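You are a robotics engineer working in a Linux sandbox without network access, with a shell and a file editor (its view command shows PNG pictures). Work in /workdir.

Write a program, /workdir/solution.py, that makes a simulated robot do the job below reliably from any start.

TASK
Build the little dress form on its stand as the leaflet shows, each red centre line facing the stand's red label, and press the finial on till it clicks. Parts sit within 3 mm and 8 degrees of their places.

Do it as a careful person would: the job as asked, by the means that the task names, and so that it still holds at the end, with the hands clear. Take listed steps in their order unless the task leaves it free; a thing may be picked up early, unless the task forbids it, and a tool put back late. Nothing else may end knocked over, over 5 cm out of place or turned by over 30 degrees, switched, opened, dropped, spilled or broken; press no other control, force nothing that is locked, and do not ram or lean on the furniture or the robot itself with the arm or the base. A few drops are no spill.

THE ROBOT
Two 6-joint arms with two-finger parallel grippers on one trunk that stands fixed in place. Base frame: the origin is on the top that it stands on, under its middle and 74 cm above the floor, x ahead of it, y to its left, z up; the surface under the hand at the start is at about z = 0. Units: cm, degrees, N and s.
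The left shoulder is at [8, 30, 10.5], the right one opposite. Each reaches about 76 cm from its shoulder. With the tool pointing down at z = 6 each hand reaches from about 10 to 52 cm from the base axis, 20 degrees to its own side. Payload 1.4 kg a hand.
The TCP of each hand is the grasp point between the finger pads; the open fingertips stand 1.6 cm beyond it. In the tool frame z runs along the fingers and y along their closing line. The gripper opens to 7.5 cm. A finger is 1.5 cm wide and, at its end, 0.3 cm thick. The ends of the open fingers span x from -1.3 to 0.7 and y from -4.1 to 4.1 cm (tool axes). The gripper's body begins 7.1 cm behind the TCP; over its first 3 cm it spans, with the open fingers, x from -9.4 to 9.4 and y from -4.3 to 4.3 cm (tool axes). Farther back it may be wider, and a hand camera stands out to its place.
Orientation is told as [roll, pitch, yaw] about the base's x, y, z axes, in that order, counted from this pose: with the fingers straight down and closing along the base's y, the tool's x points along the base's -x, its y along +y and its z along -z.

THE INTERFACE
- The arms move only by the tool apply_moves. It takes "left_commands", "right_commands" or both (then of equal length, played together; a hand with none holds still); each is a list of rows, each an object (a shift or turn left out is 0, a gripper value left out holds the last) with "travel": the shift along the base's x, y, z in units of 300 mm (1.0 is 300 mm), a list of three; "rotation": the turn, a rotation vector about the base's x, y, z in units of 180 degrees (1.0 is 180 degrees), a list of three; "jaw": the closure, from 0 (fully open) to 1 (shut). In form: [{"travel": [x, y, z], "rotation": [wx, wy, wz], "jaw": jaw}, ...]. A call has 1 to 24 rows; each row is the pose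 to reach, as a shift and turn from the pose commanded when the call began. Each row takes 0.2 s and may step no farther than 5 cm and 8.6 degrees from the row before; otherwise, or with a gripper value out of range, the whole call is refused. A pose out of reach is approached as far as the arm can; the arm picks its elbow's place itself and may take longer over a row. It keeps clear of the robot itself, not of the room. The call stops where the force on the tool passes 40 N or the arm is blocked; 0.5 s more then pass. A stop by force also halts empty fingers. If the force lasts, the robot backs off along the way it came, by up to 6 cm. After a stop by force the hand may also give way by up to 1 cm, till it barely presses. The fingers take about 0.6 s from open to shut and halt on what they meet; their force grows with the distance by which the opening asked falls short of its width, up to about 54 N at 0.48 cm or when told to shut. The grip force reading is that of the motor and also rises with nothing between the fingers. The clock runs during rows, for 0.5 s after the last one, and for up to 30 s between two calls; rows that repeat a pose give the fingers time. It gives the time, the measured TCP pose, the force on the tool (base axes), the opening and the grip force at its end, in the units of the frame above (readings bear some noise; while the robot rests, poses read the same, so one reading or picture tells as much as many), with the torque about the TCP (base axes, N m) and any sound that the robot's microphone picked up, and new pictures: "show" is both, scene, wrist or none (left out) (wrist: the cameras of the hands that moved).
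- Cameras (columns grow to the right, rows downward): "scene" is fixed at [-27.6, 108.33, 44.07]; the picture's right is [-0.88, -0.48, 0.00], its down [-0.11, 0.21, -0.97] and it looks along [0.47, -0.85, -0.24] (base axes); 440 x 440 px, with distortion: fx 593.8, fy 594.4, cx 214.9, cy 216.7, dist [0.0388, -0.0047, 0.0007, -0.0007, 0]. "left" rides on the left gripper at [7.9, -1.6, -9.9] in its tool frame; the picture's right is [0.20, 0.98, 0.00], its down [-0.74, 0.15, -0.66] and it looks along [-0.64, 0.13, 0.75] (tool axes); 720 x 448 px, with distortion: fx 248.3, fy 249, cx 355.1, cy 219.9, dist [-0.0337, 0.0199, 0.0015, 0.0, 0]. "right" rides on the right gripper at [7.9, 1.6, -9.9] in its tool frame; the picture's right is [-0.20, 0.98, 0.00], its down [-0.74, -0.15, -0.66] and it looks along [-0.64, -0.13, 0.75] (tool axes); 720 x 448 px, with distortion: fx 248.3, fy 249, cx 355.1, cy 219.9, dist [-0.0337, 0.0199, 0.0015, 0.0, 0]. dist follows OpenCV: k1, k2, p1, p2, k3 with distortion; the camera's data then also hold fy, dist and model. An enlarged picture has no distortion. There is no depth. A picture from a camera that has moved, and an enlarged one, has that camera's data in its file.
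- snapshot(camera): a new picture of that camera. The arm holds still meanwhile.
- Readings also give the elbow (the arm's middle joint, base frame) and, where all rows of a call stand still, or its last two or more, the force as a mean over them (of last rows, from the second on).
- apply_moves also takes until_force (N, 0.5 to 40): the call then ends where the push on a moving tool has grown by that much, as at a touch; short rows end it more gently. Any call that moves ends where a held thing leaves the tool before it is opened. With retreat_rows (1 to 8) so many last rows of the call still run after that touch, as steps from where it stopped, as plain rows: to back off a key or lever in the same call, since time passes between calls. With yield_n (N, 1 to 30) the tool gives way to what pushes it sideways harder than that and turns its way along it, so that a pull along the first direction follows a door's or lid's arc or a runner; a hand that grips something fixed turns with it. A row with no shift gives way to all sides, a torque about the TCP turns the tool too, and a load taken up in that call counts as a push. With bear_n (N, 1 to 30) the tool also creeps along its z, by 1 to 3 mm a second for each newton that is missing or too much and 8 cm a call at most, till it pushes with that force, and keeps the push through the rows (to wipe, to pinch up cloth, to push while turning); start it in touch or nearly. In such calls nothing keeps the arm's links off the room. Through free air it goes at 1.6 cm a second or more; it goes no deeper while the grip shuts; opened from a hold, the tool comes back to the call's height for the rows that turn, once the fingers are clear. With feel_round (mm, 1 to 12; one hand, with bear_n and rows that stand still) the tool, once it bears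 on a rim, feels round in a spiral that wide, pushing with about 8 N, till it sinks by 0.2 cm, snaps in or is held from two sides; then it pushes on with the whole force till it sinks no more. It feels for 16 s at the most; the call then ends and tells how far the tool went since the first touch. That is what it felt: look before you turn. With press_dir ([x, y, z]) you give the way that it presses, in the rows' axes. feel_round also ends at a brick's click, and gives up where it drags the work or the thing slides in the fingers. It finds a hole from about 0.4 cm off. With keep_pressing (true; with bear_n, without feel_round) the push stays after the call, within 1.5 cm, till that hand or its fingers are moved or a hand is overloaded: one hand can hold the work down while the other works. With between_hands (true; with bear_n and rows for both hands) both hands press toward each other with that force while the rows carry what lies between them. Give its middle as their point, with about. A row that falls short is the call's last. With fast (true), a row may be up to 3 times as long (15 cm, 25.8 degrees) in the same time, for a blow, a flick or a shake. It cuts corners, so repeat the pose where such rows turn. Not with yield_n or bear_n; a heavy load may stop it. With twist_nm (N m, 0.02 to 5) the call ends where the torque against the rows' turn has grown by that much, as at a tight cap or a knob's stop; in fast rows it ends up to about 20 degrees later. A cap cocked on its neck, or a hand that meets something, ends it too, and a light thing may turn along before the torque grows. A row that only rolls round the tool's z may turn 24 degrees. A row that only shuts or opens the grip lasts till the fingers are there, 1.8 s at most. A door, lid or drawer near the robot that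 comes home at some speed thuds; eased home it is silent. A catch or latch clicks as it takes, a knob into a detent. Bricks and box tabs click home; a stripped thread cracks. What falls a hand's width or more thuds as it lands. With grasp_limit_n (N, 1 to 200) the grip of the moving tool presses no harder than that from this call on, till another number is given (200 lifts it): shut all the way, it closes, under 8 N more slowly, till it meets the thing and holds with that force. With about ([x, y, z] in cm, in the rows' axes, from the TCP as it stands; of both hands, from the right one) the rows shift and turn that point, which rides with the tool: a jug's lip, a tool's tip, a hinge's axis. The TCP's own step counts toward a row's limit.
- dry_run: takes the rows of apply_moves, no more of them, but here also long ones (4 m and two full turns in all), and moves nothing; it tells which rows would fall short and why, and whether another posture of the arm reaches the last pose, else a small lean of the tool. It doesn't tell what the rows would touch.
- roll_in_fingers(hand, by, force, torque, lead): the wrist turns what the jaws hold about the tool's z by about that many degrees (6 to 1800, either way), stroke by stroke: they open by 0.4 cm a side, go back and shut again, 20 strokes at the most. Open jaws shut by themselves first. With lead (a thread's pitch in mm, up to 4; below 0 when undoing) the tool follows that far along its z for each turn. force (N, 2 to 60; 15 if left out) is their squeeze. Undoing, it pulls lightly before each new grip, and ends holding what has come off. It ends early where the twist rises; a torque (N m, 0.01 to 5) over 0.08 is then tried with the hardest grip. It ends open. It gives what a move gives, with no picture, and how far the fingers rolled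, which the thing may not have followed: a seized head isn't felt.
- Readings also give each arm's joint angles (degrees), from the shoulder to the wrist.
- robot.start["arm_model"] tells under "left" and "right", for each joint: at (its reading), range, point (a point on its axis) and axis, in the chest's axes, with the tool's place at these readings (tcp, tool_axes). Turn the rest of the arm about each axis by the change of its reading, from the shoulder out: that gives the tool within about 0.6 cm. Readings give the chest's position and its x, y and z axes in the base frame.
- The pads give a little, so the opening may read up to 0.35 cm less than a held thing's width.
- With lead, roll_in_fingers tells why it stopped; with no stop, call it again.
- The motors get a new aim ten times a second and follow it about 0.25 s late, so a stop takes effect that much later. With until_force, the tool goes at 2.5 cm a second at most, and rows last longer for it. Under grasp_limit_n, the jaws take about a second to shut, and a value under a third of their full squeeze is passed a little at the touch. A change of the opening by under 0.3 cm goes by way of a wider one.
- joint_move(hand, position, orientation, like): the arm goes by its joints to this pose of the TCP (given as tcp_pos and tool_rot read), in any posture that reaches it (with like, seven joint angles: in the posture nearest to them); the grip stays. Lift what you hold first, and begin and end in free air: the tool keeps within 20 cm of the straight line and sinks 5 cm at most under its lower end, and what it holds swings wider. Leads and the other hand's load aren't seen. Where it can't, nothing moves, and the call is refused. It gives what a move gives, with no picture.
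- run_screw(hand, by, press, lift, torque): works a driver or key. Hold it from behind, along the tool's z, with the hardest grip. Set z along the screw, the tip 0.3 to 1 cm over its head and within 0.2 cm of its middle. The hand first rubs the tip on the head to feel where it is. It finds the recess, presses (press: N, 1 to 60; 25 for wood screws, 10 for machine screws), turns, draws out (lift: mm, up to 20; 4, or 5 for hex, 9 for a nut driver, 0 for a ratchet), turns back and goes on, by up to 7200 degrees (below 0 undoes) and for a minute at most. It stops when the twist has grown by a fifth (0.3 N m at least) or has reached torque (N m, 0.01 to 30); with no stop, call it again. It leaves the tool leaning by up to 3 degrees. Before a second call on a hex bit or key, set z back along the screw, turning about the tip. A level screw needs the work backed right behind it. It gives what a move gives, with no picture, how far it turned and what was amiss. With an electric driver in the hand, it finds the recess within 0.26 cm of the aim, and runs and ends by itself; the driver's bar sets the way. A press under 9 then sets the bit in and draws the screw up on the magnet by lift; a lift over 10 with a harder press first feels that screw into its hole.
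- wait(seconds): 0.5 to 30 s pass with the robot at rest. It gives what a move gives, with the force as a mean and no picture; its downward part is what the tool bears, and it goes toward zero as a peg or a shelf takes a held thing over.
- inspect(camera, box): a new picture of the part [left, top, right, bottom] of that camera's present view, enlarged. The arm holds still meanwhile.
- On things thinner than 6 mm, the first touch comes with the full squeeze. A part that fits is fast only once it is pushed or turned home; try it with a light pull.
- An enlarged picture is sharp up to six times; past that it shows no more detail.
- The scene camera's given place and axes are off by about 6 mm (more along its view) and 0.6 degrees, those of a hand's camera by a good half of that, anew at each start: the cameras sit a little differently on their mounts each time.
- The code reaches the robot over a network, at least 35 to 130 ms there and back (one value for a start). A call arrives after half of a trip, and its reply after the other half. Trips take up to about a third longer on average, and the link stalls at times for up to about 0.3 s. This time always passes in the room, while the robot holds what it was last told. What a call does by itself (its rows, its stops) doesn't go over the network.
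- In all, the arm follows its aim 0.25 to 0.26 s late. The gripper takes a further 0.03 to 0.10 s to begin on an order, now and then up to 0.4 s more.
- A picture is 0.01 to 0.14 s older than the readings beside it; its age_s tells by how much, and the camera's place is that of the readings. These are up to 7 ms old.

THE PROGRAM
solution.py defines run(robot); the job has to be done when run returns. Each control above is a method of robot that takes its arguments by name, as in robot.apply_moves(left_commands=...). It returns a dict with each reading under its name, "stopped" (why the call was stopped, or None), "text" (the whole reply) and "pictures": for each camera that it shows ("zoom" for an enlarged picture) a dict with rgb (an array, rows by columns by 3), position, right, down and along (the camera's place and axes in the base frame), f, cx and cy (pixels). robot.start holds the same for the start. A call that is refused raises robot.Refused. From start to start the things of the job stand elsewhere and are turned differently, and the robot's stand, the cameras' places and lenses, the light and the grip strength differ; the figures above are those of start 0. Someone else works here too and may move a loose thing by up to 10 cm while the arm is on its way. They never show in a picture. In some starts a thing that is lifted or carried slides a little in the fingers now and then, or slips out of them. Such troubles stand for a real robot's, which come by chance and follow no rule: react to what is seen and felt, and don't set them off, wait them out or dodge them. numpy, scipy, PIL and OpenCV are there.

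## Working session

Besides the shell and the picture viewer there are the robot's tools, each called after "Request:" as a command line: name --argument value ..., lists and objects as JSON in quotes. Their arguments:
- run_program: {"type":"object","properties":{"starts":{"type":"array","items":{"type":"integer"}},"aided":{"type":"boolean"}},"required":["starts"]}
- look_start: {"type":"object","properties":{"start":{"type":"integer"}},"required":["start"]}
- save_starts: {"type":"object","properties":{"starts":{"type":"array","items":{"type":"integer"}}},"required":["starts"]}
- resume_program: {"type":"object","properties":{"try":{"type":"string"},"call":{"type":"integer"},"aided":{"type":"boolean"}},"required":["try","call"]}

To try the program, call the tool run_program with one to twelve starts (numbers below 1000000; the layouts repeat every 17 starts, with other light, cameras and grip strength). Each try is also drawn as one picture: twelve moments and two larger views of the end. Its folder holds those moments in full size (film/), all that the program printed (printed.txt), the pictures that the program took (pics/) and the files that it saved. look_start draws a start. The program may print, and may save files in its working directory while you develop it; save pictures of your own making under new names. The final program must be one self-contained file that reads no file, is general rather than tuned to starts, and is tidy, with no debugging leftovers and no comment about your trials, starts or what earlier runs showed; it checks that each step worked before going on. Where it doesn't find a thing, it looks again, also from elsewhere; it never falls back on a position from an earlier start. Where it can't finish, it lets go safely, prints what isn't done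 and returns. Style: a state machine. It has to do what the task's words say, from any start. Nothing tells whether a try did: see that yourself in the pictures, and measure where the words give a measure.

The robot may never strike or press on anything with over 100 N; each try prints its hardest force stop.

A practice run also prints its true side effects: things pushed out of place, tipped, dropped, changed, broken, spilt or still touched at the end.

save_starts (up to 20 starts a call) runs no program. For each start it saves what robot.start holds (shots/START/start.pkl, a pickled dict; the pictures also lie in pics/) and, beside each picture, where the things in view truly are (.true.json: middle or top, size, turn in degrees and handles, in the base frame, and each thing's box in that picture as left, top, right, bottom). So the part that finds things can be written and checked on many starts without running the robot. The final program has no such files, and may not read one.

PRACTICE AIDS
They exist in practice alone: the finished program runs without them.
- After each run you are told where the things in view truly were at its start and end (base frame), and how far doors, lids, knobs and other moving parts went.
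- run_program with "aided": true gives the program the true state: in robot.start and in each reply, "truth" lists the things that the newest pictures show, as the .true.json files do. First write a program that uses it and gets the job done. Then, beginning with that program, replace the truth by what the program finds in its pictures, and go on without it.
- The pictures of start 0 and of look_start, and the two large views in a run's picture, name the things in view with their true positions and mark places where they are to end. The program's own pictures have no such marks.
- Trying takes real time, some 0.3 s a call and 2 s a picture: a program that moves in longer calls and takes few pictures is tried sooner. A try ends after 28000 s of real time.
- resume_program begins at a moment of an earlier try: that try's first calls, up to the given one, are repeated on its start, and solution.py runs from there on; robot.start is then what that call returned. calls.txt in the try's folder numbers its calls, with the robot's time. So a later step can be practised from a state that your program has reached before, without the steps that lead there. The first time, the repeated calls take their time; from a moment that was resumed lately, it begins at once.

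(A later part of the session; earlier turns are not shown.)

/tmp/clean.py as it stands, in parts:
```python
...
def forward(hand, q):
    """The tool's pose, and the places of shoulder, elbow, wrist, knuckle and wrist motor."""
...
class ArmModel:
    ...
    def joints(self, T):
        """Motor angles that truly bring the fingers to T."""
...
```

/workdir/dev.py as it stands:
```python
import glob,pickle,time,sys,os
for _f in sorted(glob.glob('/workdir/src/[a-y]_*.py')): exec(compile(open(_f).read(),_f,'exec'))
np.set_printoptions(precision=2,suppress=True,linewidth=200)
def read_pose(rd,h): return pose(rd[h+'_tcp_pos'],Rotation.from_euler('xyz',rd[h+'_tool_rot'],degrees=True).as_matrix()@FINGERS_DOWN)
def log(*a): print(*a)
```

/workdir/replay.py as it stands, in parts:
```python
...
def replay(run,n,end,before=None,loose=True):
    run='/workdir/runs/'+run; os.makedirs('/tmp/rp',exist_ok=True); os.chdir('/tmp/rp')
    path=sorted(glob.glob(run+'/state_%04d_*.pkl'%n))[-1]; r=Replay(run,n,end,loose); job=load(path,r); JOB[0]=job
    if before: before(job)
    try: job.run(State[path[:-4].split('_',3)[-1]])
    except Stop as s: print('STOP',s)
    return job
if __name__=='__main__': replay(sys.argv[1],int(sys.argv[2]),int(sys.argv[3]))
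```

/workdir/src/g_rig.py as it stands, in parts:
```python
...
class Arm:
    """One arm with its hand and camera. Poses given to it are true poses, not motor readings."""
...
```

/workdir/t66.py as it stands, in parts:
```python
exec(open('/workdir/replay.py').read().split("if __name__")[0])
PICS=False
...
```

```bash
cd /workdir && cat > t67.py <<'E'
exec(open('/workdir/replay.py').read().split("if __name__")[0])
PICS=False
_f=Arm.follow
def follow(self,w):
    print(self.hand,np.array(w)); print('errors',self.model.errors)
    fine=[(a+(b-a)*t) for a,b in zip(w,w[1:]) for t in np.linspace(0,1,30)[1:]]
    for q in fine:
        T=forward(self.hand,q)[0]; m=self.model.joints(T)
        if np.isnan(m).any(): print('nan at',q,T[:3,3])
    return _f(self,w)
Arm.follow=follow
replay('042_start1039',552,553)
E
OMP_NUM_THREADS=1 python t67.py | cut -c1-200 | head -40; grep -B8 -A3 "fingers missed\|does not show" runs/042_start1039/log.txt runs/042_start1052/log.txt | grep -v round | cut -c16-170
```

```text
== CHOOSE plate call 552 clock 788.8 real 0 cpu 1
   plan plate 4 left grip yaw -30 tilt 45 w 3.0 FINAL [31.78  8.62 27.94] yaw -15.9 lean 0.4
== FETCH plate call 552 clock 788.8 real 1 cpu 1
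left [[ 37.66  -8.34  77.92  65.06  84.37  -5.79]
 [ 37.66  -8.34  77.92  65.06  84.37  -5.79]
 [ 38.44  -6.27  73.7   62.41  84.27  -5.18]
 [ 69.57  53.83  33.37  54.98 116.83  29.62]
 [ 69.57  50.21  55.79  36.18 116.83  29.62]]
errors [ 0.52  0.57 -0.16 -2.18  0.6  -0.52  0.23 -0.16 -0.28 -0.47 -0.37  0.67 -0.15  0.08 -0.9  -0.36 -0.48 -0.03  0.02  0.39 -0.4   0.24]
nan at [ 64.21  43.47  40.33  56.26 111.22  23.62] [ 34.21 -18.44  17.63]
nan at [ 65.28  45.54  38.93  56.   112.34  24.82] [ 33.77 -19.43  16.66]
nan at [ 66.35  47.61  37.54  55.75 113.47  26.02] [ 33.29 -20.39  15.67]
nan at [ 67.43  49.69  36.15  55.49 114.59  27.22] [ 32.78 -21.32  14.65]
nan at [ 68.5   51.76  34.76  55.23 115.71  28.42] [ 32.23 -22.23  13.62]
nan at [ 69.57  53.83  33.37  54.98 116.83  29.62] [ 31.64 -23.1   12.57]
nan at [ 69.57  53.71  34.15  54.33 116.83  29.62] [ 31.66 -23.14  12.35]
nan at [ 69.57  53.58  34.92  53.68 116.83  29.62] [ 31.67 -23.18  12.12]
nan at [ 69.57  53.46  35.69  53.03 116.83  29.62] [ 31.69 -23.22  11.89]
nan at [ 69.57  53.33  36.46  52.38 116.83  29.62] [ 31.7  -23.25  11.66]
nan at [ 69.57  53.21  37.24  51.73 116.83  29.62] [ 31.71 -23.28  11.43]
nan at [ 69.57  53.08  38.01  51.09 116.83  29.62] [ 31.72 -23.31  11.19]
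nan at [ 69.57  52.96  38.78  50.44 116.83  29.62] [ 31.73 -23.33  10.96]
nan at [ 69.57  52.83  39.56  49.79 116.83  29.62] [ 31.74 -23.36  10.73]
nan at [ 69.57  52.71  40.33  49.14 116.83  29.62] [ 31.75 -23.37  10.49]
nan at [ 69.57  52.58  41.1   48.49 116.83  29.62] [ 31.75 -23.39  10.26]
TROUBLE Trouble('a pose is out of reach')
== RECOVER plate call 553 clock 790.2 real 1 cpu 1
STOP end
039/log.txt-== CHOOSE bust call 317 clock 446.7 real 773 cpu 56
039/log.txt-   plan first arm 4 right grip yaw 180 tilt 40 w 2.7 FINAL [31.66  2.22 17.73] yaw -91.7 lean 0.2
039/log.txt-== FETCH first arm call 317 clock 446.7 real 775 cpu 57
039/log.txt-      refit 0.88 #323 arm [47.12  2.3   0.63] yaw -166.9 lean 0.7
039/log.txt-      pinned False
039/log.txt-   at [-0.17  0.01 -0.34] [-1.2 -1.6 -0.7]
039/log.txt:TROUBLE Trouble('the fingers missed the first arm')
039/log.txt-== RECOVER first arm call 330 clock 472.1 real 803 cpu 60
039/log.txt-== CHOOSE first arm call 331 clock 473.2 real 803 cpu 60
039/log.txt-   plan first arm 4 right grip yaw -167 tilt 20 w 2.6 stage [ 46.6  -16.64   0.6 ] yaw -160.0 lean 0.0

052/log.txt-== CHOOSE cage call 262 clock 385.0 real 649 cpu 50
052/log.txt-   plan hip 4 right grip yaw 180 tilt 20 w 5.8 FINAL [31.72 -1.99  9.6 ] yaw -91.2 lean 0.5
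052/log.txt-== FETCH hip call 262 clock 385.0 real 650 cpu 51
052/log.txt-      refit 0.84 #268 hip [45.03 -1.87  0.6 ] yaw -86.5 lean 0.3
052/log.txt-      pinned False
052/log.txt-   at [0.08 0.08 0.39] [-1.1 -0.8 -0.6]
052/log.txt:TROUBLE Trouble('the fingers missed the hip')
052/log.txt-== RECOVER hip call 275 clock 406.1 real 671 cpu 52
052/log.txt-== CHOOSE hip call 276 clock 407.2 real 672 cpu 52
052/log.txt-   plan hip 4 left grip yaw 0 tilt 25 w 5.8 FINAL [31.72 -1.99  9.6 ] yaw -91.2 lean 0.5

052/log.txt-== FETCH second arm call 523 clock 757.4 real 1254 cpu 96
052/log.txt-      refit 0.81 #529 arm [21.69 23.03  0.62] yaw 59.9 lean 0.2
052/log.txt-      pinned False
052/log.txt-   at [ 0.04 -0.02  0.01] [1.7 1.1 0.5]
052/log.txt-   gap 2.46 2.631949361720265
052/log.txt-== PRESENT second arm call 534 clock 782.9 real 1284 cpu 97
052/log.txt-      refit 0.17 #543 arm [31.51  4.57 21.04] yaw 60.6 lean 0.5
052/log.txt:TROUBLE Trouble('the second arm does not show in the fingers')
052/log.txt-== RECOVER second arm call 543 clock 796.6 real 1317 cpu 105
052/log.txt-== CHOOSE second arm call 544 clock 805.0 real 1327 cpu 105
052/log.txt-   plan second arm 4 left grip yaw -167 tilt 35 w 2.0 FINAL [31.51  4.27 17.74] yaw 91.4 lean 0.6
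052/log.txt-== PRESENT second arm call 544 clock 805.0 real 1327 cpu 106
052/log.txt-      refit 0.29 #554 arm [31.6   1.23 18.22] yaw 72.3 lean 10.3
052/log.txt:TROUBLE Trouble('the second arm does not show in the fingers')
052/log.txt-== RECOVER second arm call 554 clock 820.4 real 1361 cpu 114
052/log.txt-== CHOOSE second arm call 555 clock 828.5 real 1370 cpu 114
052/log.txt-   plan second arm -inf left grip yaw -167 tilt 35 w 2.0 stage [31.69 27.99  0.6 ] yaw 160.0 lean 0.0
```

```bash
cd /workdir; ls src; wc -l src/*; cat t67.py; grep -n "def cruising" -A45 src/f_room.py
```

```text
a_geom.py
b_view.py
c_shape.py
d_parts.py
e_fit.py
f_room.py
g_rig.py
h_plan.py
i_scout.py
j_find.py
k_eyes.py
l_job.py
   235 src/a_geom.py
   205 src/b_view.py
   212 src/c_shape.py
    85 src/d_parts.py
   172 src/e_fit.py
   198 src/f_room.py
   263 src/g_rig.py
   318 src/h_plan.py
    86 src/i_scout.py
   271 src/j_find.py
   215 src/k_eyes.py
   473 src/l_job.py
  2733 total
exec(open('/workdir/replay.py').read().split("if __name__")[0])
PICS=False
_f=Arm.follow
def follow(self,w):
    print(self.hand,np.array(w)); print('errors',self.model.errors)
    fine=[(a+(b-a)*t) for a,b in zip(w,w[1:]) for t in np.linspace(0,1,30)[1:]]
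    for q in fine:
        T=forward(self.hand,q)[0]; m=self.model.joints(T)
        if np.isnan(m).any(): print('nan at',q,T[:3,3])
    return _f(self,w)
Arm.follow=follow
replay('042_start1039',552,553)
36:def cruising(hand, q, gap, load):
37-    """Joint angles that lift the hand and its load straight up over all loose parts, leaning it no more than needed."""
38-    T = forward(hand, q)[0]
39-    skin = gripper_shape(hand, round(gap, 1)).skin[::3]
40-    if load is not None:
41-        skin = np.r_[skin, carry(load.pose, load.shape.skin[::3])]
42-    for lean in range(0, 60, 5):
43-        leaning = pose(T[:3, 3], rz(-SIDE[hand] * q[0]) @ ry(-lean) @ rz(SIDE[hand] * q[0]) @ T[:3, :3])
44-        rise = OVER_PARTS + TRAVEL_MARGIN + 0.6 - carry(leaning, skin)[:, 2].min()
45-        if rise < 0.3 and lean == 0:
46-            break
47-        raised = joints_for(hand, shifted(leaning, rise * EZ))
48-        if joint_room(raised) > 5:
49-            return raised
50-    return q
51-
52-
53-def backing_off(q, room):
54-    """Steps out of a tight place, each in the direction that gains most room."""
55-    steps = np.degrees(np.diag(1.6 / LEVERS))
56-    for _ in range(4):
57-        if room(q) > TRAVEL_MARGIN + 1:
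58-            return
59-        slope = np.array([room(q + 0.3 * step) - room(q - 0.3 * step) for step in steps])
60-        q = np.clip(q + unit(slope) @ steps, JOINT_LOW + 3, JOINT_HIGH - 3)
61-        yield q
62-
63-
64-def drawn_in(q):
65-    """The arm drawn back towards its foot, by halves and in full."""
66-    back = np.r_[min(q[0], 55), -22, 96, 66, 90, q[5]]
67-    return [(q + back) / 2, back]
68-
69-
70-def way_is_free(a, b, margins, room):
71-    """Whether the straight way in joint space keeps the margin, or near its ends what room there is."""
72-    length = np.linalg.norm(np.radians(b - a) * LEVERS)
73-    done = 0.0
74-    while done < length:
75-        margin = min(TRAVEL_MARGIN, margins[0] + 0.1 * done, margins[1] + 0.1 * (length - done))
76-        spare = room(a + (b - a) * done / length) - margin
77-        if spare < 0:
78-            return False
79-        done += np.clip(spare, 0.8, 3.0)
80-    return True
81-
```

```bash
cd /workdir; cat src/a_geom.py; cat src/f_room.py
```

```text
"""Builds the little dress form on its stand.

Lengths are in cm and angles in degrees unless a name says otherwise; a pose is a 4 x 4 matrix.
The readings of the arms are some degrees off, so every hand camera is located on the grid of the
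project board, the arms are calibrated from that, and parts are measured by fitting their outlines.
"""
import collections
import copy
import enum
import functools
import itertools

import cv2
import numpy as np
from scipy import ndimage
from scipy.sparse.csgraph import dijkstra
from scipy.spatial import ConvexHull
from scipy.spatial.distance import cdist
from scipy.spatial.transform import Rotation

# ---------------------------------------------------------------- poses

EX, EY, EZ = np.eye(3)
HANDS = ('left', 'right')
SIDE = {'left': 1, 'right': -1}
OTHER = {'left': 'right', 'right': 'left'}
FINGERS_DOWN = np.diag([-1.0, 1.0, -1.0])


def spin(w):
    """Rotation matrix of a rotation vector in radians."""
    return cv2.Rodrigues(np.asarray(w, float))[0]


def spin_vector(R):
    return Rotation.from_matrix(R).as_rotvec()


def rx(a):
    return spin(np.radians(a) * EX)


def ry(a):
    return spin(np.radians(a) * EY)


def rz(a):
    return spin(np.radians(a) * EZ)


def pose(p=(0, 0, 0), R=None):
    T = np.eye(4)
    T[:3, 3] = p
    if R is not None:
        T[:3, :3] = R
    return T


def inverse(T):
    return pose(-T[:3, :3].T @ T[:3, 3], T[:3, :3].T)


def carry(T, points):
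    return np.asarray(points, float) @ T[:3, :3].T + T[:3, 3]


def shifted(T, d):
    return pose(T[:3, 3] + d, T[:3, :3])


def lifted(T, height):
    raised = T.copy()
    raised[..., 2, 3] += height
    return raised


def nudged(T, d):
    """The pose turned about its own origin by d[:3] (radians) and shifted by d[3:], in base axes."""
    return pose(T[:3, 3] + d[3:], spin(d[:3]) @ T[:3, :3])


def difference(A, B):
    """The nudge that takes pose B to pose A."""
    return np.r_[spin_vector(A[:3, :3] @ B[:3, :3].T), A[:3, 3] - B[:3, 3]]


def apart(A, B):
    """Distance and angle between two poses."""
    d = difference(A, B)
    return np.linalg.norm(d[3:]), np.degrees(np.linalg.norm(d[:3]))


def unit(v):
    return v / np.maximum(np.linalg.norm(v, axis=-1, keepdims=True), 1e-12)


def wrap(a):
    return (a + 180) % 360 - 180


def yaw_of(T):
    return np.degrees(np.arctan2(T[1, 0] - T[0, 1], T[0, 0] + T[1, 1]))


def lean_of(T):
    return np.degrees(np.arccos(np.clip(T[2, 2], -1, 1)))


def aim(heading, tilt):
    """Tool axes: closing line level, fingers swung from straight down towards the heading."""
    return rz(heading) @ ry(-tilt) @ FINGERS_DOWN


def turn_between(a, b):
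    axis = np.cross(a, b)
    return spin(unit(axis) * np.arctan2(np.linalg.norm(axis), a @ b))


# ---------------------------------------------------------------- the arms' kinematics

JOINT_LOW = np.array([-148.0, -88, 2, -88, 2, -118])
JOINT_HIGH = np.array([173.0, 118, 175, 88, 178, 118])
UPPER_ARM, FOREARM, FOREARM_KINK, WRIST, HAND, HAND_OFFSET = 26.4, 25.22, 13.76, 7.54, 16.48, 4.4
TURRET = np.array([6.0, 30.0, 10.5])


def forward(hand, q):
    """The tool's pose, and the places of shoulder, elbow, wrist, knuckle and wrist motor."""
    side = SIDE[hand]
    R = rz(-side * q[0])
    fore, tip = np.radians([q[1] + q[2] - FOREARM_KINK, q[1]])
    shoulder = TURRET * [1, side, 1] + 2 * R[:, 0]
    elbow = shoulder + UPPER_ARM * R @ [np.sin(tip), 0, np.cos(tip)]
    wrist = elbow + FOREARM * R @ [np.sin(fore), 0, np.cos(fore)]
    R = R @ ry(q[1] + q[2] + q[3] - 180)
    knuckle = wrist - WRIST * R[:, 2]
    joints = np.array([shoulder, elbow, wrist, knuckle, knuckle + 5 * R[:, 0]])
    R = R @ rx(side * (q[4] - 90)) @ rz(side * q[5])
    return pose(knuckle - R @ [HAND_OFFSET, 0, HAND], R @ FINGERS_DOWN), joints


def joints_for(hand, T, stretch=0.96):
    """Joint angles for one tool pose or a stack of them; NaN where the arm is too short."""
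    side = SIDE[hand]
    W = T[..., :3, 3] - HAND_OFFSET * T[..., :3, 0] - HAND * T[..., :3, 2] - TURRET * [1, side, 1]
    turn = np.arctan2(W[..., 1], W[..., 0])
    c, s = np.cos(turn)[..., None], np.sin(turn)[..., None]
    M = T[..., :3, :3] * np.diag(FINGERS_DOWN)
    out, across, up = c * M[..., 0, :] + s * M[..., 1, :], c * M[..., 1, :] - s * M[..., 0, :], M[..., 2, :]
    pitch = np.arctan2(out[..., 2], up[..., 2])
    r = np.hypot(W[..., 0], W[..., 1]) - 2 + WRIST * np.sin(pitch)
    z = W[..., 2] + WRIST * np.cos(pitch)
    cosine = (r * r + z * z - UPPER_ARM ** 2 - FOREARM ** 2) / (2 * UPPER_ARM * FOREARM)
    bend = np.arccos(np.where(np.abs(cosine) < stretch, np.clip(cosine, -1, 1), np.nan))
    lift = np.arctan2(r, z) - np.arctan2(FOREARM * np.sin(bend), UPPER_ARM + FOREARM * np.cos(bend))
    q = np.stack([-side * turn, lift, bend, pitch - lift - bend, -side * np.arcsin(np.clip(across[..., 2], -1, 1)),
                  side * np.arctan2(across[..., 0], across[..., 1])], -1)
    return np.degrees(q) + [0, 0, FOREARM_KINK, 180 - FOREARM_KINK, 90, 0]


def joint_room(q):
    """Degrees left to the nearest joint stop."""
    return np.nan_to_num(np.minimum(q - JOINT_LOW, JOINT_HIGH - q).min(-1), nan=-99.0)


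class ArmModel:
    """Maps motor readings to the true poses of camera and fingers; learns from located pictures."""
    SPREAD = np.r_[[2.5] * 6, [0.4] * 4, [2.0, 2.0, 0.5], [1.0, 1.0, 2.0], [0.35] * 3, [0.8, 0.8, 1.5]]
    REST = np.array([0.0, 10, 80, 65])
    NOISE = np.r_[np.radians([0.1] * 3), [0.045] * 3]

    def __init__(self, hand, mount):
        self.hand = hand
        self.mount = mount
        self.eye = mount
        self.foot = TURRET * [1, SIDE[hand], 0]
        self.errors = np.zeros(len(self.SPREAD))
        self.covariance = np.diag(self.SPREAD ** 2)
        self.sightings = []

    def camera(self, q, errors=None):
        e = self.errors if errors is None else errors
        bent = q + e[:6]
        bent[1:5] += e[6:10] * np.radians(q[1:5] - np.r_[self.REST[1:], 90])
        T = forward(self.hand, bent)[0] @ pose(e[16:19], spin(np.radians(e[19:22]))) @ self.mount
        return pose(self.foot + e[10:13], spin(np.radians(e[13:16]))) @ shifted(T, -self.foot)

    def tool(self, q):
        return self.camera(q) @ inverse(self.eye)

    def joints(self, T):
        """Motor angles that truly bring the fingers to T."""
        read = T
        for _ in range(3):
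            q = joints_for(self.hand, read)
            if np.isnan(q).any():
                return q
            read = read @ inverse(self.tool(q)) @ T
        return joints_for(self.hand, read)

    def slopes(self, q):
        T = self.camera(q)
        return np.array([difference(self.camera(q, self.errors + step), T)
                         for step in np.eye(len(self.errors)) * 1e-3]).T / 1e-3

    def doubt(self, q):
        """Covariance of the predicted camera pose."""
        J = self.slopes(q)
        return J @ self.covariance @ J.T + np.diag(self.NOISE ** 2)

    def learn(self, q, T, covariance):
        weight = np.linalg.inv(covariance + np.diag(self.NOISE ** 2))
        self.sightings.append([q, T, weight, self.slopes(q)])
        early = len(self.sightings) < 8
        for _ in range(2 if early else 1):
            H = np.diag(self.SPREAD ** -2.0)
            g = -H @ self.errors
            for sighting in self.sightings:
                if early:
                    sighting[3] = self.slopes(sighting[0])
                at, seen, W, J = sighting
                r = difference(seen, self.camera(at))
                W = W if early else W / max(1, r @ W @ r / 15)
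                H += J.T @ W @ J
                g += J.T @ W @ r
            self.covariance = np.linalg.inv(H)
            self.errors = self.errors + self.covariance @ g

    def rebase(self, T):
        """Takes what was learnt over into a frame that differs a little by T."""
        self.errors[10:13] = carry(T, self.foot + self.errors[10:13]) - self.foot
        self.errors[15] += yaw_of(T)
        for sighting in self.sightings:
            sighting[1] = T @ sighting[1]


# ---------------------------------------------------------------- keeping clear of things

TRAVEL_MARGIN = 1.6
WORK_MARGIN = 0.4
OVER_PARTS = 8.8
LEVERS = np.array([60.0, 60, 50, 30, 25, 14])
MAST = np.array([[0, 0, 2.5, 5.6], [0, 0, 8.5, 4.4]] + [[-0.36 * h, 0, 11 + h, 2.4] for h in range(0, 60, 3)])


def link_balls(joints):
    """Spheres that cover an arm from its foot to the wrist."""
    shoulder, elbow, wrist, knuckle, motor = joints
    centres = [np.linspace(shoulder * [1, 1, 0.4], shoulder, 2), np.linspace(shoulder, elbow, 8)[1:],
               np.linspace(elbow, wrist, 8)[1:], [knuckle, motor]]
    return np.c_[np.concatenate(centres), [5.5] * 2 + [5.2] + [5] * 6 + [5] * 2 + [3.8] * 5 + [4.2] * 2]


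def foot_gap(hand, P):
    """How far points are from the space that the robot keeps clear round an arm's foot plate and turret."""
    local = np.abs(P - TURRET * [1, SIDE[hand], 0])
    beyond = local - [2.7, 10.1, 4.2]
    plate = np.linalg.norm(beyond.clip(0), axis=1) + beyond.max(1).clip(None, 0) - 1
    return np.minimum(plate, np.maximum(np.hypot(local[:, 0], local[:, 1]) - 6.15, local[:, 2] - 8.9))


class Posture:
    """An arm at some joint angles, with its load, as an obstacle."""

    def __init__(self, hand, q, gap, load=None):
        T, joints = forward(hand, q)
        self.balls = link_balls(joints)
        self.things = [Thing('gripper', gripper_shape(hand, round(gap, 1)), T)] + ([load.moved(T @ load.pose)] if load else [])


def cruising(hand, q, gap, load):
    """Joint angles that lift the hand and its load straight up over all loose parts, leaning it no more than needed."""
    T = forward(hand, q)[0]
    skin = gripper_shape(hand, round(gap, 1)).skin[::3]
    if load is not None:
        skin = np.r_[skin, carry(load.pose, load.shape.skin[::3])]
    for lean in range(0, 60, 5):
        leaning = pose(T[:3, 3], rz(-SIDE[hand] * q[0]) @ ry(-lean) @ rz(SIDE[hand] * q[0]) @ T[:3, :3])
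        rise = OVER_PARTS + TRAVEL_MARGIN + 0.6 - carry(leaning, skin)[:, 2].min()
        if rise < 0.3 and lean == 0:
            break
        raised = joints_for(hand, shifted(leaning, rise * EZ))
        if joint_room(raised) > 5:
            return raised
    return q


def backing_off(q, room):
    """Steps out of a tight place, each in the direction that gains most room."""
    steps = np.degrees(np.diag(1.6 / LEVERS))
    for _ in range(4):
        if room(q) > TRAVEL_MARGIN + 1:
            return
        slope = np.array([room(q + 0.3 * step) - room(q - 0.3 * step) for step in steps])
        q = np.clip(q + unit(slope) @ steps, JOINT_LOW + 3, JOINT_HIGH - 3)
        yield q


def drawn_in(q):
    """The arm drawn back towards its foot, by halves and in full."""
    back = np.r_[min(q[0], 55), -22, 96, 66, 90, q[5]]
    return [(q + back) / 2, back]


def way_is_free(a, b, margins, room):
    """Whether the straight way in joint space keeps the margin, or near its ends what room there is."""
    length = np.linalg.norm(np.radians(b - a) * LEVERS)
    done = 0.0
    while done < length:
        margin = min(TRAVEL_MARGIN, margins[0] + 0.1 * done, margins[1] + 0.1 * (length - done))
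        spare = room(a + (b - a) * done / length) - margin
        if spare < 0:
            return False
        done += np.clip(spare, 0.8, 3.0)
    return True


class Room:
    """The board, the things on the table, how high those may be that aren't found yet, and where the arms stand."""

    def __init__(self):
        self.board = None
        self.things = []
        self.unseen = 11.0
        self.arms = {}
        self.random = np.random.default_rng(1)

    def inside_board(self, P):
        """How far within the board's border the points lie."""
        return (BOARD_HALF - np.abs((P - self.board[:3, 3]) @ self.board[:3, :2])).min(-1)

    def floor(self, P):
        return np.where(self.inside_board(P) > -0.15, BOARD_TOP, 0.0)

    def leaflet_gap(self, P):
        """Distance to the slope of the leaflet that stands behind the board."""
        behind = (P - self.board[:3, 3]) @ self.board[:3, 0] - BOARD_HALF[0] - 1.0
        return np.maximum(0.9 * (0.45 * P[:, 2] - behind), P[:, 2] - 28)

    def table_cells(self, centre, radius, step):
        """A grid of places round the centre at which a part could stand."""
        steps = np.arange(-radius, radius + 0.01, step)
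        cells = np.array(list(itertools.product(centre[0] + steps, centre[1] + steps, [0])))
        cells[:, 2] = self.floor(cells)
        feet = cdist(cells[:, :2], TURRET[:2] * [[0, 0], [1, 1], [1, -1]]).min(1)
        free = (feet > 6) & (cells[:, 0] > -10) & (np.abs(cells[:, 1]) < 60) & (self.leaflet_gap(cells) > 0.5)
        return cells[free & (np.linalg.norm(cells[:, :2] - centre[:2], axis=1) <= radius)]

    def clearance(self, hand, q, gap, load=None, above=0.0, ignore=(), other=None, enough=4.0):
        """The least room around an arm at joint angles q and around its load, which are to stay above a height."""
        own = Posture(hand, q, gap, load)
        balls, movers = own.balls, own.things
        skins = [carry(mover.pose, mover.shape.skin[::3]) for mover in movers]
        gaps = [(skin[:, 2] - self.floor(skin)).min() + spare for skin, spare in zip(skins, (0.35, 0.5))]
        gaps += [(balls[2:, 2] - balls[2:, 3]).min() - 1, (balls[-2, :3] - balls[1, :3]) @ rz(-SIDE[hand] * q[0])[:, 0] - 2]
        skin = np.concatenate(skins)
        gaps += [skin[:, 2].min() - max(above, self.unseen) + 0.5, self.leaflet_gap(skin).min() - 0.3,
                 (self.leaflet_gap(balls[:, :3]) - balls[:, 3]).min() - 1]
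        other = other or self.arms[OTHER[hand]]
        fixed = np.r_[MAST, other.balls + [0, 0, 0, 2]]
        near = np.r_[fixed, balls[1:7] - [0, 0, 0, 1.6]]
        gaps += [(cdist(skin, near[:, :3]) - near[:, 3]).min() - 0.4, foot_gap(hand, skins[0]).min() - 0.1,
                 (cdist(balls[2:, :3], fixed[:, :3]) - balls[2:, 3:] - fixed[:, 3]).min()]
        for thing in [*self.things, *other.things]:
            if min(gaps) < 0:
                break
            if thing in ignore:
                continue
            middle, spare = thing.middle, 2.0 * (thing in other.things)
            close = np.linalg.norm(balls[:, :3] - middle, axis=1) - balls[:, 3] < thing.shape.radius + enough
            close[:2] = False
            near = [m for m in movers if np.linalg.norm(m.middle - middle) < m.shape.radius + thing.shape.radius + enough]
            if close.any() or near:
                points = carry(thing.pose, thing.shape.skin)
                gaps += [mover.gap(points).min() - spare for mover in near]
                gaps += [(cdist(points[::3], balls[close, :3]) - balls[close, 3]).min() - 0.5 - spare] if close.any() else []
        return min(gaps)

    def route(self, hand, start, goal, gap, load=None, effort=3):
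        """Joint waypoints from start to goal, where possible higher than any loose part; None if there is no way."""
        if np.isnan(goal).any() or self.clearance(hand, goal, gap, load) < 0:
            return None
        stops = [start, cruising(hand, start, gap, load), cruising(hand, goal, gap, load), goal]
        if apart(forward(hand, start)[0], forward(hand, goal)[0])[0] > 5:
            ways = [self.search(hand, a, b, lambda q: self.clearance(hand, q, gap, load, above), load, min(effort, tries))
                    for a, b, above, tries in zip(stops, stops[1:], (0, OVER_PARTS, 0), (0, 2, 0))]
            if all(ways):
                return [start] + [q for way in ways for q in way[1:]]
        return self.search(hand, start, goal, lambda q: self.clearance(hand, q, gap, load), load, effort)

    def search(self, hand, start, goal, room, load, effort):
        """A lazy roadmap search in joint space."""
        def lean(q):
            return 0 if load is None else lean_of(forward(hand, q)[0] @ load.pose)

        nodes, margins = [start, goal], [min(TRAVEL_MARGIN, room(q) - 0.25) for q in (start, goal)]
        if margins[1] < -0.25:
            return None
        most_lean = max(lean(start), lean(goal)) + 50
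        known = {}
        for size in (0, 25, 60, 120)[:effort + 1]:
            if size == 25:
                ways_out = [q for end in (start, goal) for q in [*backing_off(end, room), *drawn_in(end)]]
                nodes += [q for q in ways_out if room(q) > 0.3 and lean(q) < most_lean]
                margins += [min(TRAVEL_MARGIN, room(q) - 0.25) for q in nodes[2:]]
            for _ in range(12 * size):
                if len(nodes) >= size:
                    break
                q = start + (goal - start) * np.clip(self.random.uniform(-0.3, 1.3), 0, 1)
                scatter = self.random.normal(size=6) * [12, 12, 12, 10, 6, 6] + [0, -14, 0, 0, 0, 0]
                q = q + scatter * self.random.uniform(0.3, 1 + size / 80)
                q = np.clip(q, JOINT_LOW + 8, np.minimum(JOINT_HIGH - 8, [150, 90, 160, 90, 170, 110]))
                if q[2] > 40 and lean(q) < most_lean and room(q) > TRAVEL_MARGIN + 0.5:
                    nodes.append(q)
                    margins.append(TRAVEL_MARGIN)
            cost = cdist(*[np.array(nodes) * [1, 1, 1, 0.6, 0.5, 0.3]] * 2) + 6
            for _ in range(1 + 3 * size):
                for (i, j), free in known.items():
                    cost[i, j] = cost[j, i] = cost[i, j] * free
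                before = dijkstra(cost, indices=1, return_predecessors=True)[1]
                if before[0] < 0:
                    break
                path = [0]
                while path[-1] != 1:
                    path.append(before[path[-1]])
                for i, j in zip(path, path[1:]):
                    if (i, j) not in known:
                        known[i, j] = way_is_free(nodes[i], nodes[j], (margins[i], margins[j]), room)
                    if not known[i, j]:
                        break
                else:
                    return [nodes[i] for i in path]
        return None
```

```bash
cd /workdir; cat src/g_rig.py
```

```text
# ---------------------------------------------------------------- driving the robot

FULL_GAP = 7.5


class Trouble(Exception):
    """A step didn't work out."""


def parked(hand):
    return pose([22, SIDE[hand] * 47, 24], aim(SIDE[hand] * 20, 30))


def between(A, B, step):
    """Poses along the straight line from A to B."""
    distance, angle = apart(B, A)
    count = int(max(distance / step, angle / (2.4 * step))) + 1
    return [nudged(A, difference(B, A) * i / count) for i in range(count + 1)]


class Arm:
    """One arm with its hand and camera. Poses given to it are true poses, not motor readings."""

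    def __init__(self, rig, hand):
        self.rig, self.hand, self.room = rig, hand, rig.room
        picture = rig.robot.start['pictures'][hand]
        self.model = ArmModel(hand, inverse(self.reading) @ stated_pose(picture))
        self.cast = self.colour_cast(Lens(picture))
        self.load = self.anchor = None

    @property
    def other(self):
        return self.rig.arms[OTHER[self.hand]]

    @property
    def reading(self):
        turn = Rotation.from_euler('xyz', self.rig.readings[self.hand + '_tool_rot'], degrees=True)
        return pose(self.rig.readings[self.hand + '_tcp_pos'], turn.as_matrix() @ FINGERS_DOWN)

    @property
    def motors(self):
        return joints_for(self.hand, self.reading, 9)

    @property
    def gap(self):
        return self.rig.readings[self.hand + '_finger_gap']

    @property
    def force(self):
        return np.array(self.rig.readings[self.hand + '_force'])

    @property
    def tool(self):
        return self.model.tool(self.motors)

    def carried(self):
        return self.load.moved(self.tool @ self.load.pose)

    def has_dropped(self):
        return self.load is not None and self.gap < 0.3

    def posture(self, T):
        return Posture(self.hand, joints_for(self.hand, T, 9), self.gap, self.load)

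    def can_reach(self, T, spare=3.0):
        return joint_room(joints_for(self.hand, T)) > -6 and joint_room(self.model.joints(T)) > spare

    def reading_for(self, T):
        q = self.model.joints(T)
        if np.isnan(q).any():
            raise Trouble('a pose is out of reach')
        return forward(self.hand, q)[0]

    def call(self, rows, **options):
        reply = self.rig.note(self.rig.robot.apply_moves(**{self.hand + '_commands': rows}, **options))
        return reply.get('stopped')

    def play(self, poses, **options):
        """Runs the motors through the poses, the first being the present one; tells why it stopped short."""
        for first in range(0, len(poses) - 1, 24):
            steps = [difference(T, poses[first]) for T in poses[first + 1:first + 25]]
            rows = [{'travel': (d[3:] / 30).tolist(), 'rotation': (d[:3] / np.pi).tolist()} for d in steps]
            stopped = self.call(rows, **options)
            if stopped:
                return stopped
        return None

    def slide(self, T, step=1.5, **options):
        return self.play(between(self.reading, self.reading_for(T), step), **options)

    def settle(self, T, tolerance, **options):
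        """Closes in on a nearby pose until the readings agree with it."""
        for _ in range(3):
            distance, angle = apart(self.tool, T)
            if distance < tolerance and angle < 8 * tolerance or self.slide(T, 0.5, **options) or self.force[2] > 8:
                return

    def raise_by(self, height):
        if height > 0.2 and self.can_reach(lifted(self.tool, height), 0):
            self.slide(lifted(self.tool, height), 0.6)

    def follow(self, waypoints):
        """Goes along joint waypoints at an even pace, with a soft start and end."""
        fine = [forward(self.hand, a + (b - a) * t)[0] for a, b in zip(waypoints, waypoints[1:])
                for t in np.linspace(0, 1, int(np.abs(b - a).max() / 0.7) + 2)[1:]]
        steps = [apart(a, b) for a, b in zip(fine, fine[1:])]
        length = np.cumsum([0] + [max(distance, angle / 1.9) for distance, angle in steps])
        pace, marks = 2.6 if self.load else 3.3, [0.0]
        while marks[-1] < length[-1]:
            marks.append(marks[-1] + min(pace, 0.8 + 0.6 * marks[-1], 0.6 + 0.4 * (length[-1] - marks[-1])))
        poses = [self.reading]
        for i in np.minimum(np.searchsorted(length, marks[1:] or [0]), len(fine) - 1):
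            poses += between(poses[-1], self.reading_for(fine[i]), 3.5)[1:]
        return self.play(poses)

    def travel(self, T, effort=3):
        """Goes round everything to the pose; False where there is no way."""
        self.rig.update_room()
        start, goal = joints_for(self.hand, self.tool, 9), joints_for(self.hand, T)
        waypoints = self.room.route(self.hand, start, goal, self.gap, self.load, effort)
        if waypoints is None:
            return False
        stopped = self.follow(waypoints)
        if stopped or apart(self.tool, T)[0] > 2.5:
            raise Trouble(f'the {self.hand} arm was held up on its way ({stopped})')
        return True

    def climb(self):
        """Goes up over all loose parts."""
        return self.travel(forward(self.hand, cruising(self.hand, joints_for(self.hand, self.tool, 9), self.gap, self.load))[0], 1)

    def open_to(self, gap, **options):
        self.call([{'jaw': float(np.clip(1 - gap / FULL_GAP, 0, 1))}] * 3, **options)

    def screen(self, own):
        return Thing('gripper', gripper_shape(self.hand, round(self.gap, 1), 0.12, not own), self.tool)

    def shot_of(self, lens, at, doubt):
        links = [arm.posture(arm.tool).balls for arm in (self, self.other)]
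        screens = [self.other.screen(False), Balls(np.concatenate([MAST, links[0][:9], links[1]]))]
        shot = Shot(lens, at, doubt, self.screen(True).moved(inverse(self.model.eye)), screens)
        shot.motors = self.motors
        return shot

    def colour_cast(self, lens):
        """How the camera tints the neutral grey of the fingers."""
        points = Shape(finger_blocks(self.gap, FINGER[1:4], -0.25)).skin
        tones = np.median(sample(lens.tones(2.0), lens.pixels(carry(inverse(self.model.mount), points))), 0)
        return tones - tones.mean()

    def match_board(self, shots):
        """Measures the colour cast anew on the board's blue, as the fingers also take a tint from what lies under them."""
        squares = itertools.product(*(np.arange(GRID / 2 - half, half, GRID) for half in BOARD_HALF), [BOARD_TOP])
        squares = carry(self.room.board, list(squares))
        blues = np.concatenate([sample(shot.lens.tones(1.0), shot.project(squares[shot.sees(squares)])) for shot in shots])
        if len(blues) > 100:
            tint = np.median(blues, 0) - BOARD_BLUE
            self.cast = self.cast + tint - tint.mean()
            for shot in shots:
                shot.lens.cast, shot.lens.blurred = self.cast, {}

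    def find_fingers(self, lens):
        """Measures where the camera truly sits, from the outline of the fingers."""
        fingers = Thing('fingers', Shape(finger_blocks(self.gap, FINGER[:3])), np.eye(4), spread(0.01, 0.001))
        shot = Shot(lens, self.model.mount, spread(0.35, 0.35))
        fit([fingers], [shot], reaches=(1.2, 0.6, 0.3, 0.15))
        if support(fingers, [shot])[0] > 0.45:
            self.model.eye = shot.pose
            return True
        return False

    def snapshot(self, picture=None):
        """A whole picture, which is also the anchor for enlarged ones."""
        picture = picture or self.rig.note(self.rig.robot.snapshot(camera=self.hand))['pictures'][self.hand]
        shot = self.shot_of(Lens(picture, self.cast), self.model.camera(self.motors), self.model.doubt(self.motors))
        if self.room.board is not None:
            self.locate(shot)
        self.anchor = copy.copy(shot)
        return shot

    def locate(self, shot):
        """Places the camera of a whole picture; where that shows the grid, it also improves the calibration."""
        at, doubt = self.model.camera(shot.motors), self.model.doubt(shot.motors)
        located = locate_on_board(shot.lens, at, doubt, self.room.board)
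        if located:
            self.model.learn(shot.motors, *located)
            gain = doubt @ np.linalg.inv(doubt + located[1])
            at, doubt = nudged(at, gain @ difference(located[0], at)), doubt - gain @ doubt + spread(0.03, 0.01)
        shot.pose, shot.doubt, shot.located = at, doubt, bool(located)

    def camera(self):
        """The camera's present pose and its covariance, carried on from the last picture where that is near."""
        q, anchor = self.motors, self.anchor
        away = np.abs(q - anchor.motors).max()
        if away > 8:
            return self.model.camera(q), self.model.doubt(q)
        return (nudged(self.model.camera(q), difference(anchor.pose, self.model.camera(anchor.motors))),
                anchor.doubt + spread(min(0.1, 0.3 * away), min(0.045, 0.15 * away)))

    def error_in(self, shot):
        """What takes a pose as this camera's picture has it to the pose as the arm's readings would have it."""
        return self.tool @ self.model.eye @ inverse(shot.pose)

    def zoom(self, points):
        """An enlarged picture that takes in the points."""
        lens = self.anchor.lens
        uv = np.clip(lens.pixels(carry(inverse(self.camera()[0]), points)), 0, lens.size)
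        half = lens.size / 2 * np.clip(((uv.max(0) - uv.min(0) + 16) / lens.size).max(), 1 / 6, 0.9)
        centre = np.clip((uv.max(0) + uv.min(0)) / 2, half, lens.size - half)
        corners = [int(v) for v in (*(centre - half), *(centre + half))]
        picture = self.rig.note(self.rig.robot.inspect(camera=self.hand, box=corners))['pictures']['zoom']
        return self.shot_of(Lens(picture, self.cast), *self.camera())


class Rig:
    """The robot with its latest readings."""

    def __init__(self, robot):
        self.robot = robot
        self.readings = dict(robot.start)
        self.heard = ''
        self.room = Room()
        self.arms = {hand: Arm(self, hand) for hand in HANDS}

    @property
    def holder(self):
        return next((arm for arm in self.arms.values() if arm.load), None)

    def note(self, reply):
        self.readings.update(reply)
        self.heard += f" {reply.get('heard') or ''}".rstrip()
        if any(arm.has_dropped() for arm in self.arms.values()):
            raise Trouble('the part has left the fingers')
        return reply

    def pause(self, seconds=0.5):
        self.note(self.robot.wait(seconds=seconds))

    def update_room(self):
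        for hand, arm in self.arms.items():
            self.room.arms[hand] = arm.posture(arm.tool)

    def park(self, arm):
        """Takes an empty hand out of the way, if need be after the other one."""
        def go(mover):
            return mover.load or apart(mover.tool, parked(mover.hand))[0] < 3 or mover.travel(parked(mover.hand))

        if not (go(arm) or go(arm.other) and go(arm)):
            raise Trouble(f'the {arm.hand} arm finds no way out')

    def recentre(self, shots):
        """Moves the board, and all that was measured on it, so that the fingers are on the whole where they are read."""
        pairs = [(arm.model.tool(q), forward(arm.hand, q)[0]) for arm in self.arms.values() for q, *_ in arm.model.sightings]
        true, read = (np.array(poses)[:, :2, 3] @ [1, 1j] for poses in zip(*pairs))
        turn = np.angle(np.vdot(true - true.mean(), read - read.mean()))
        shift = read.mean() - true.mean() * np.exp(1j * turn)
        T = pose([shift.real, shift.imag, 0], spin(turn * EZ))
        self.room.board = T @ self.room.board
        for arm in self.arms.values():
            arm.model.rebase(T)
        for shot in [*shots, *(arm.anchor for arm in self.arms.values())]:
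            shot.pose = T @ shot.pose
```

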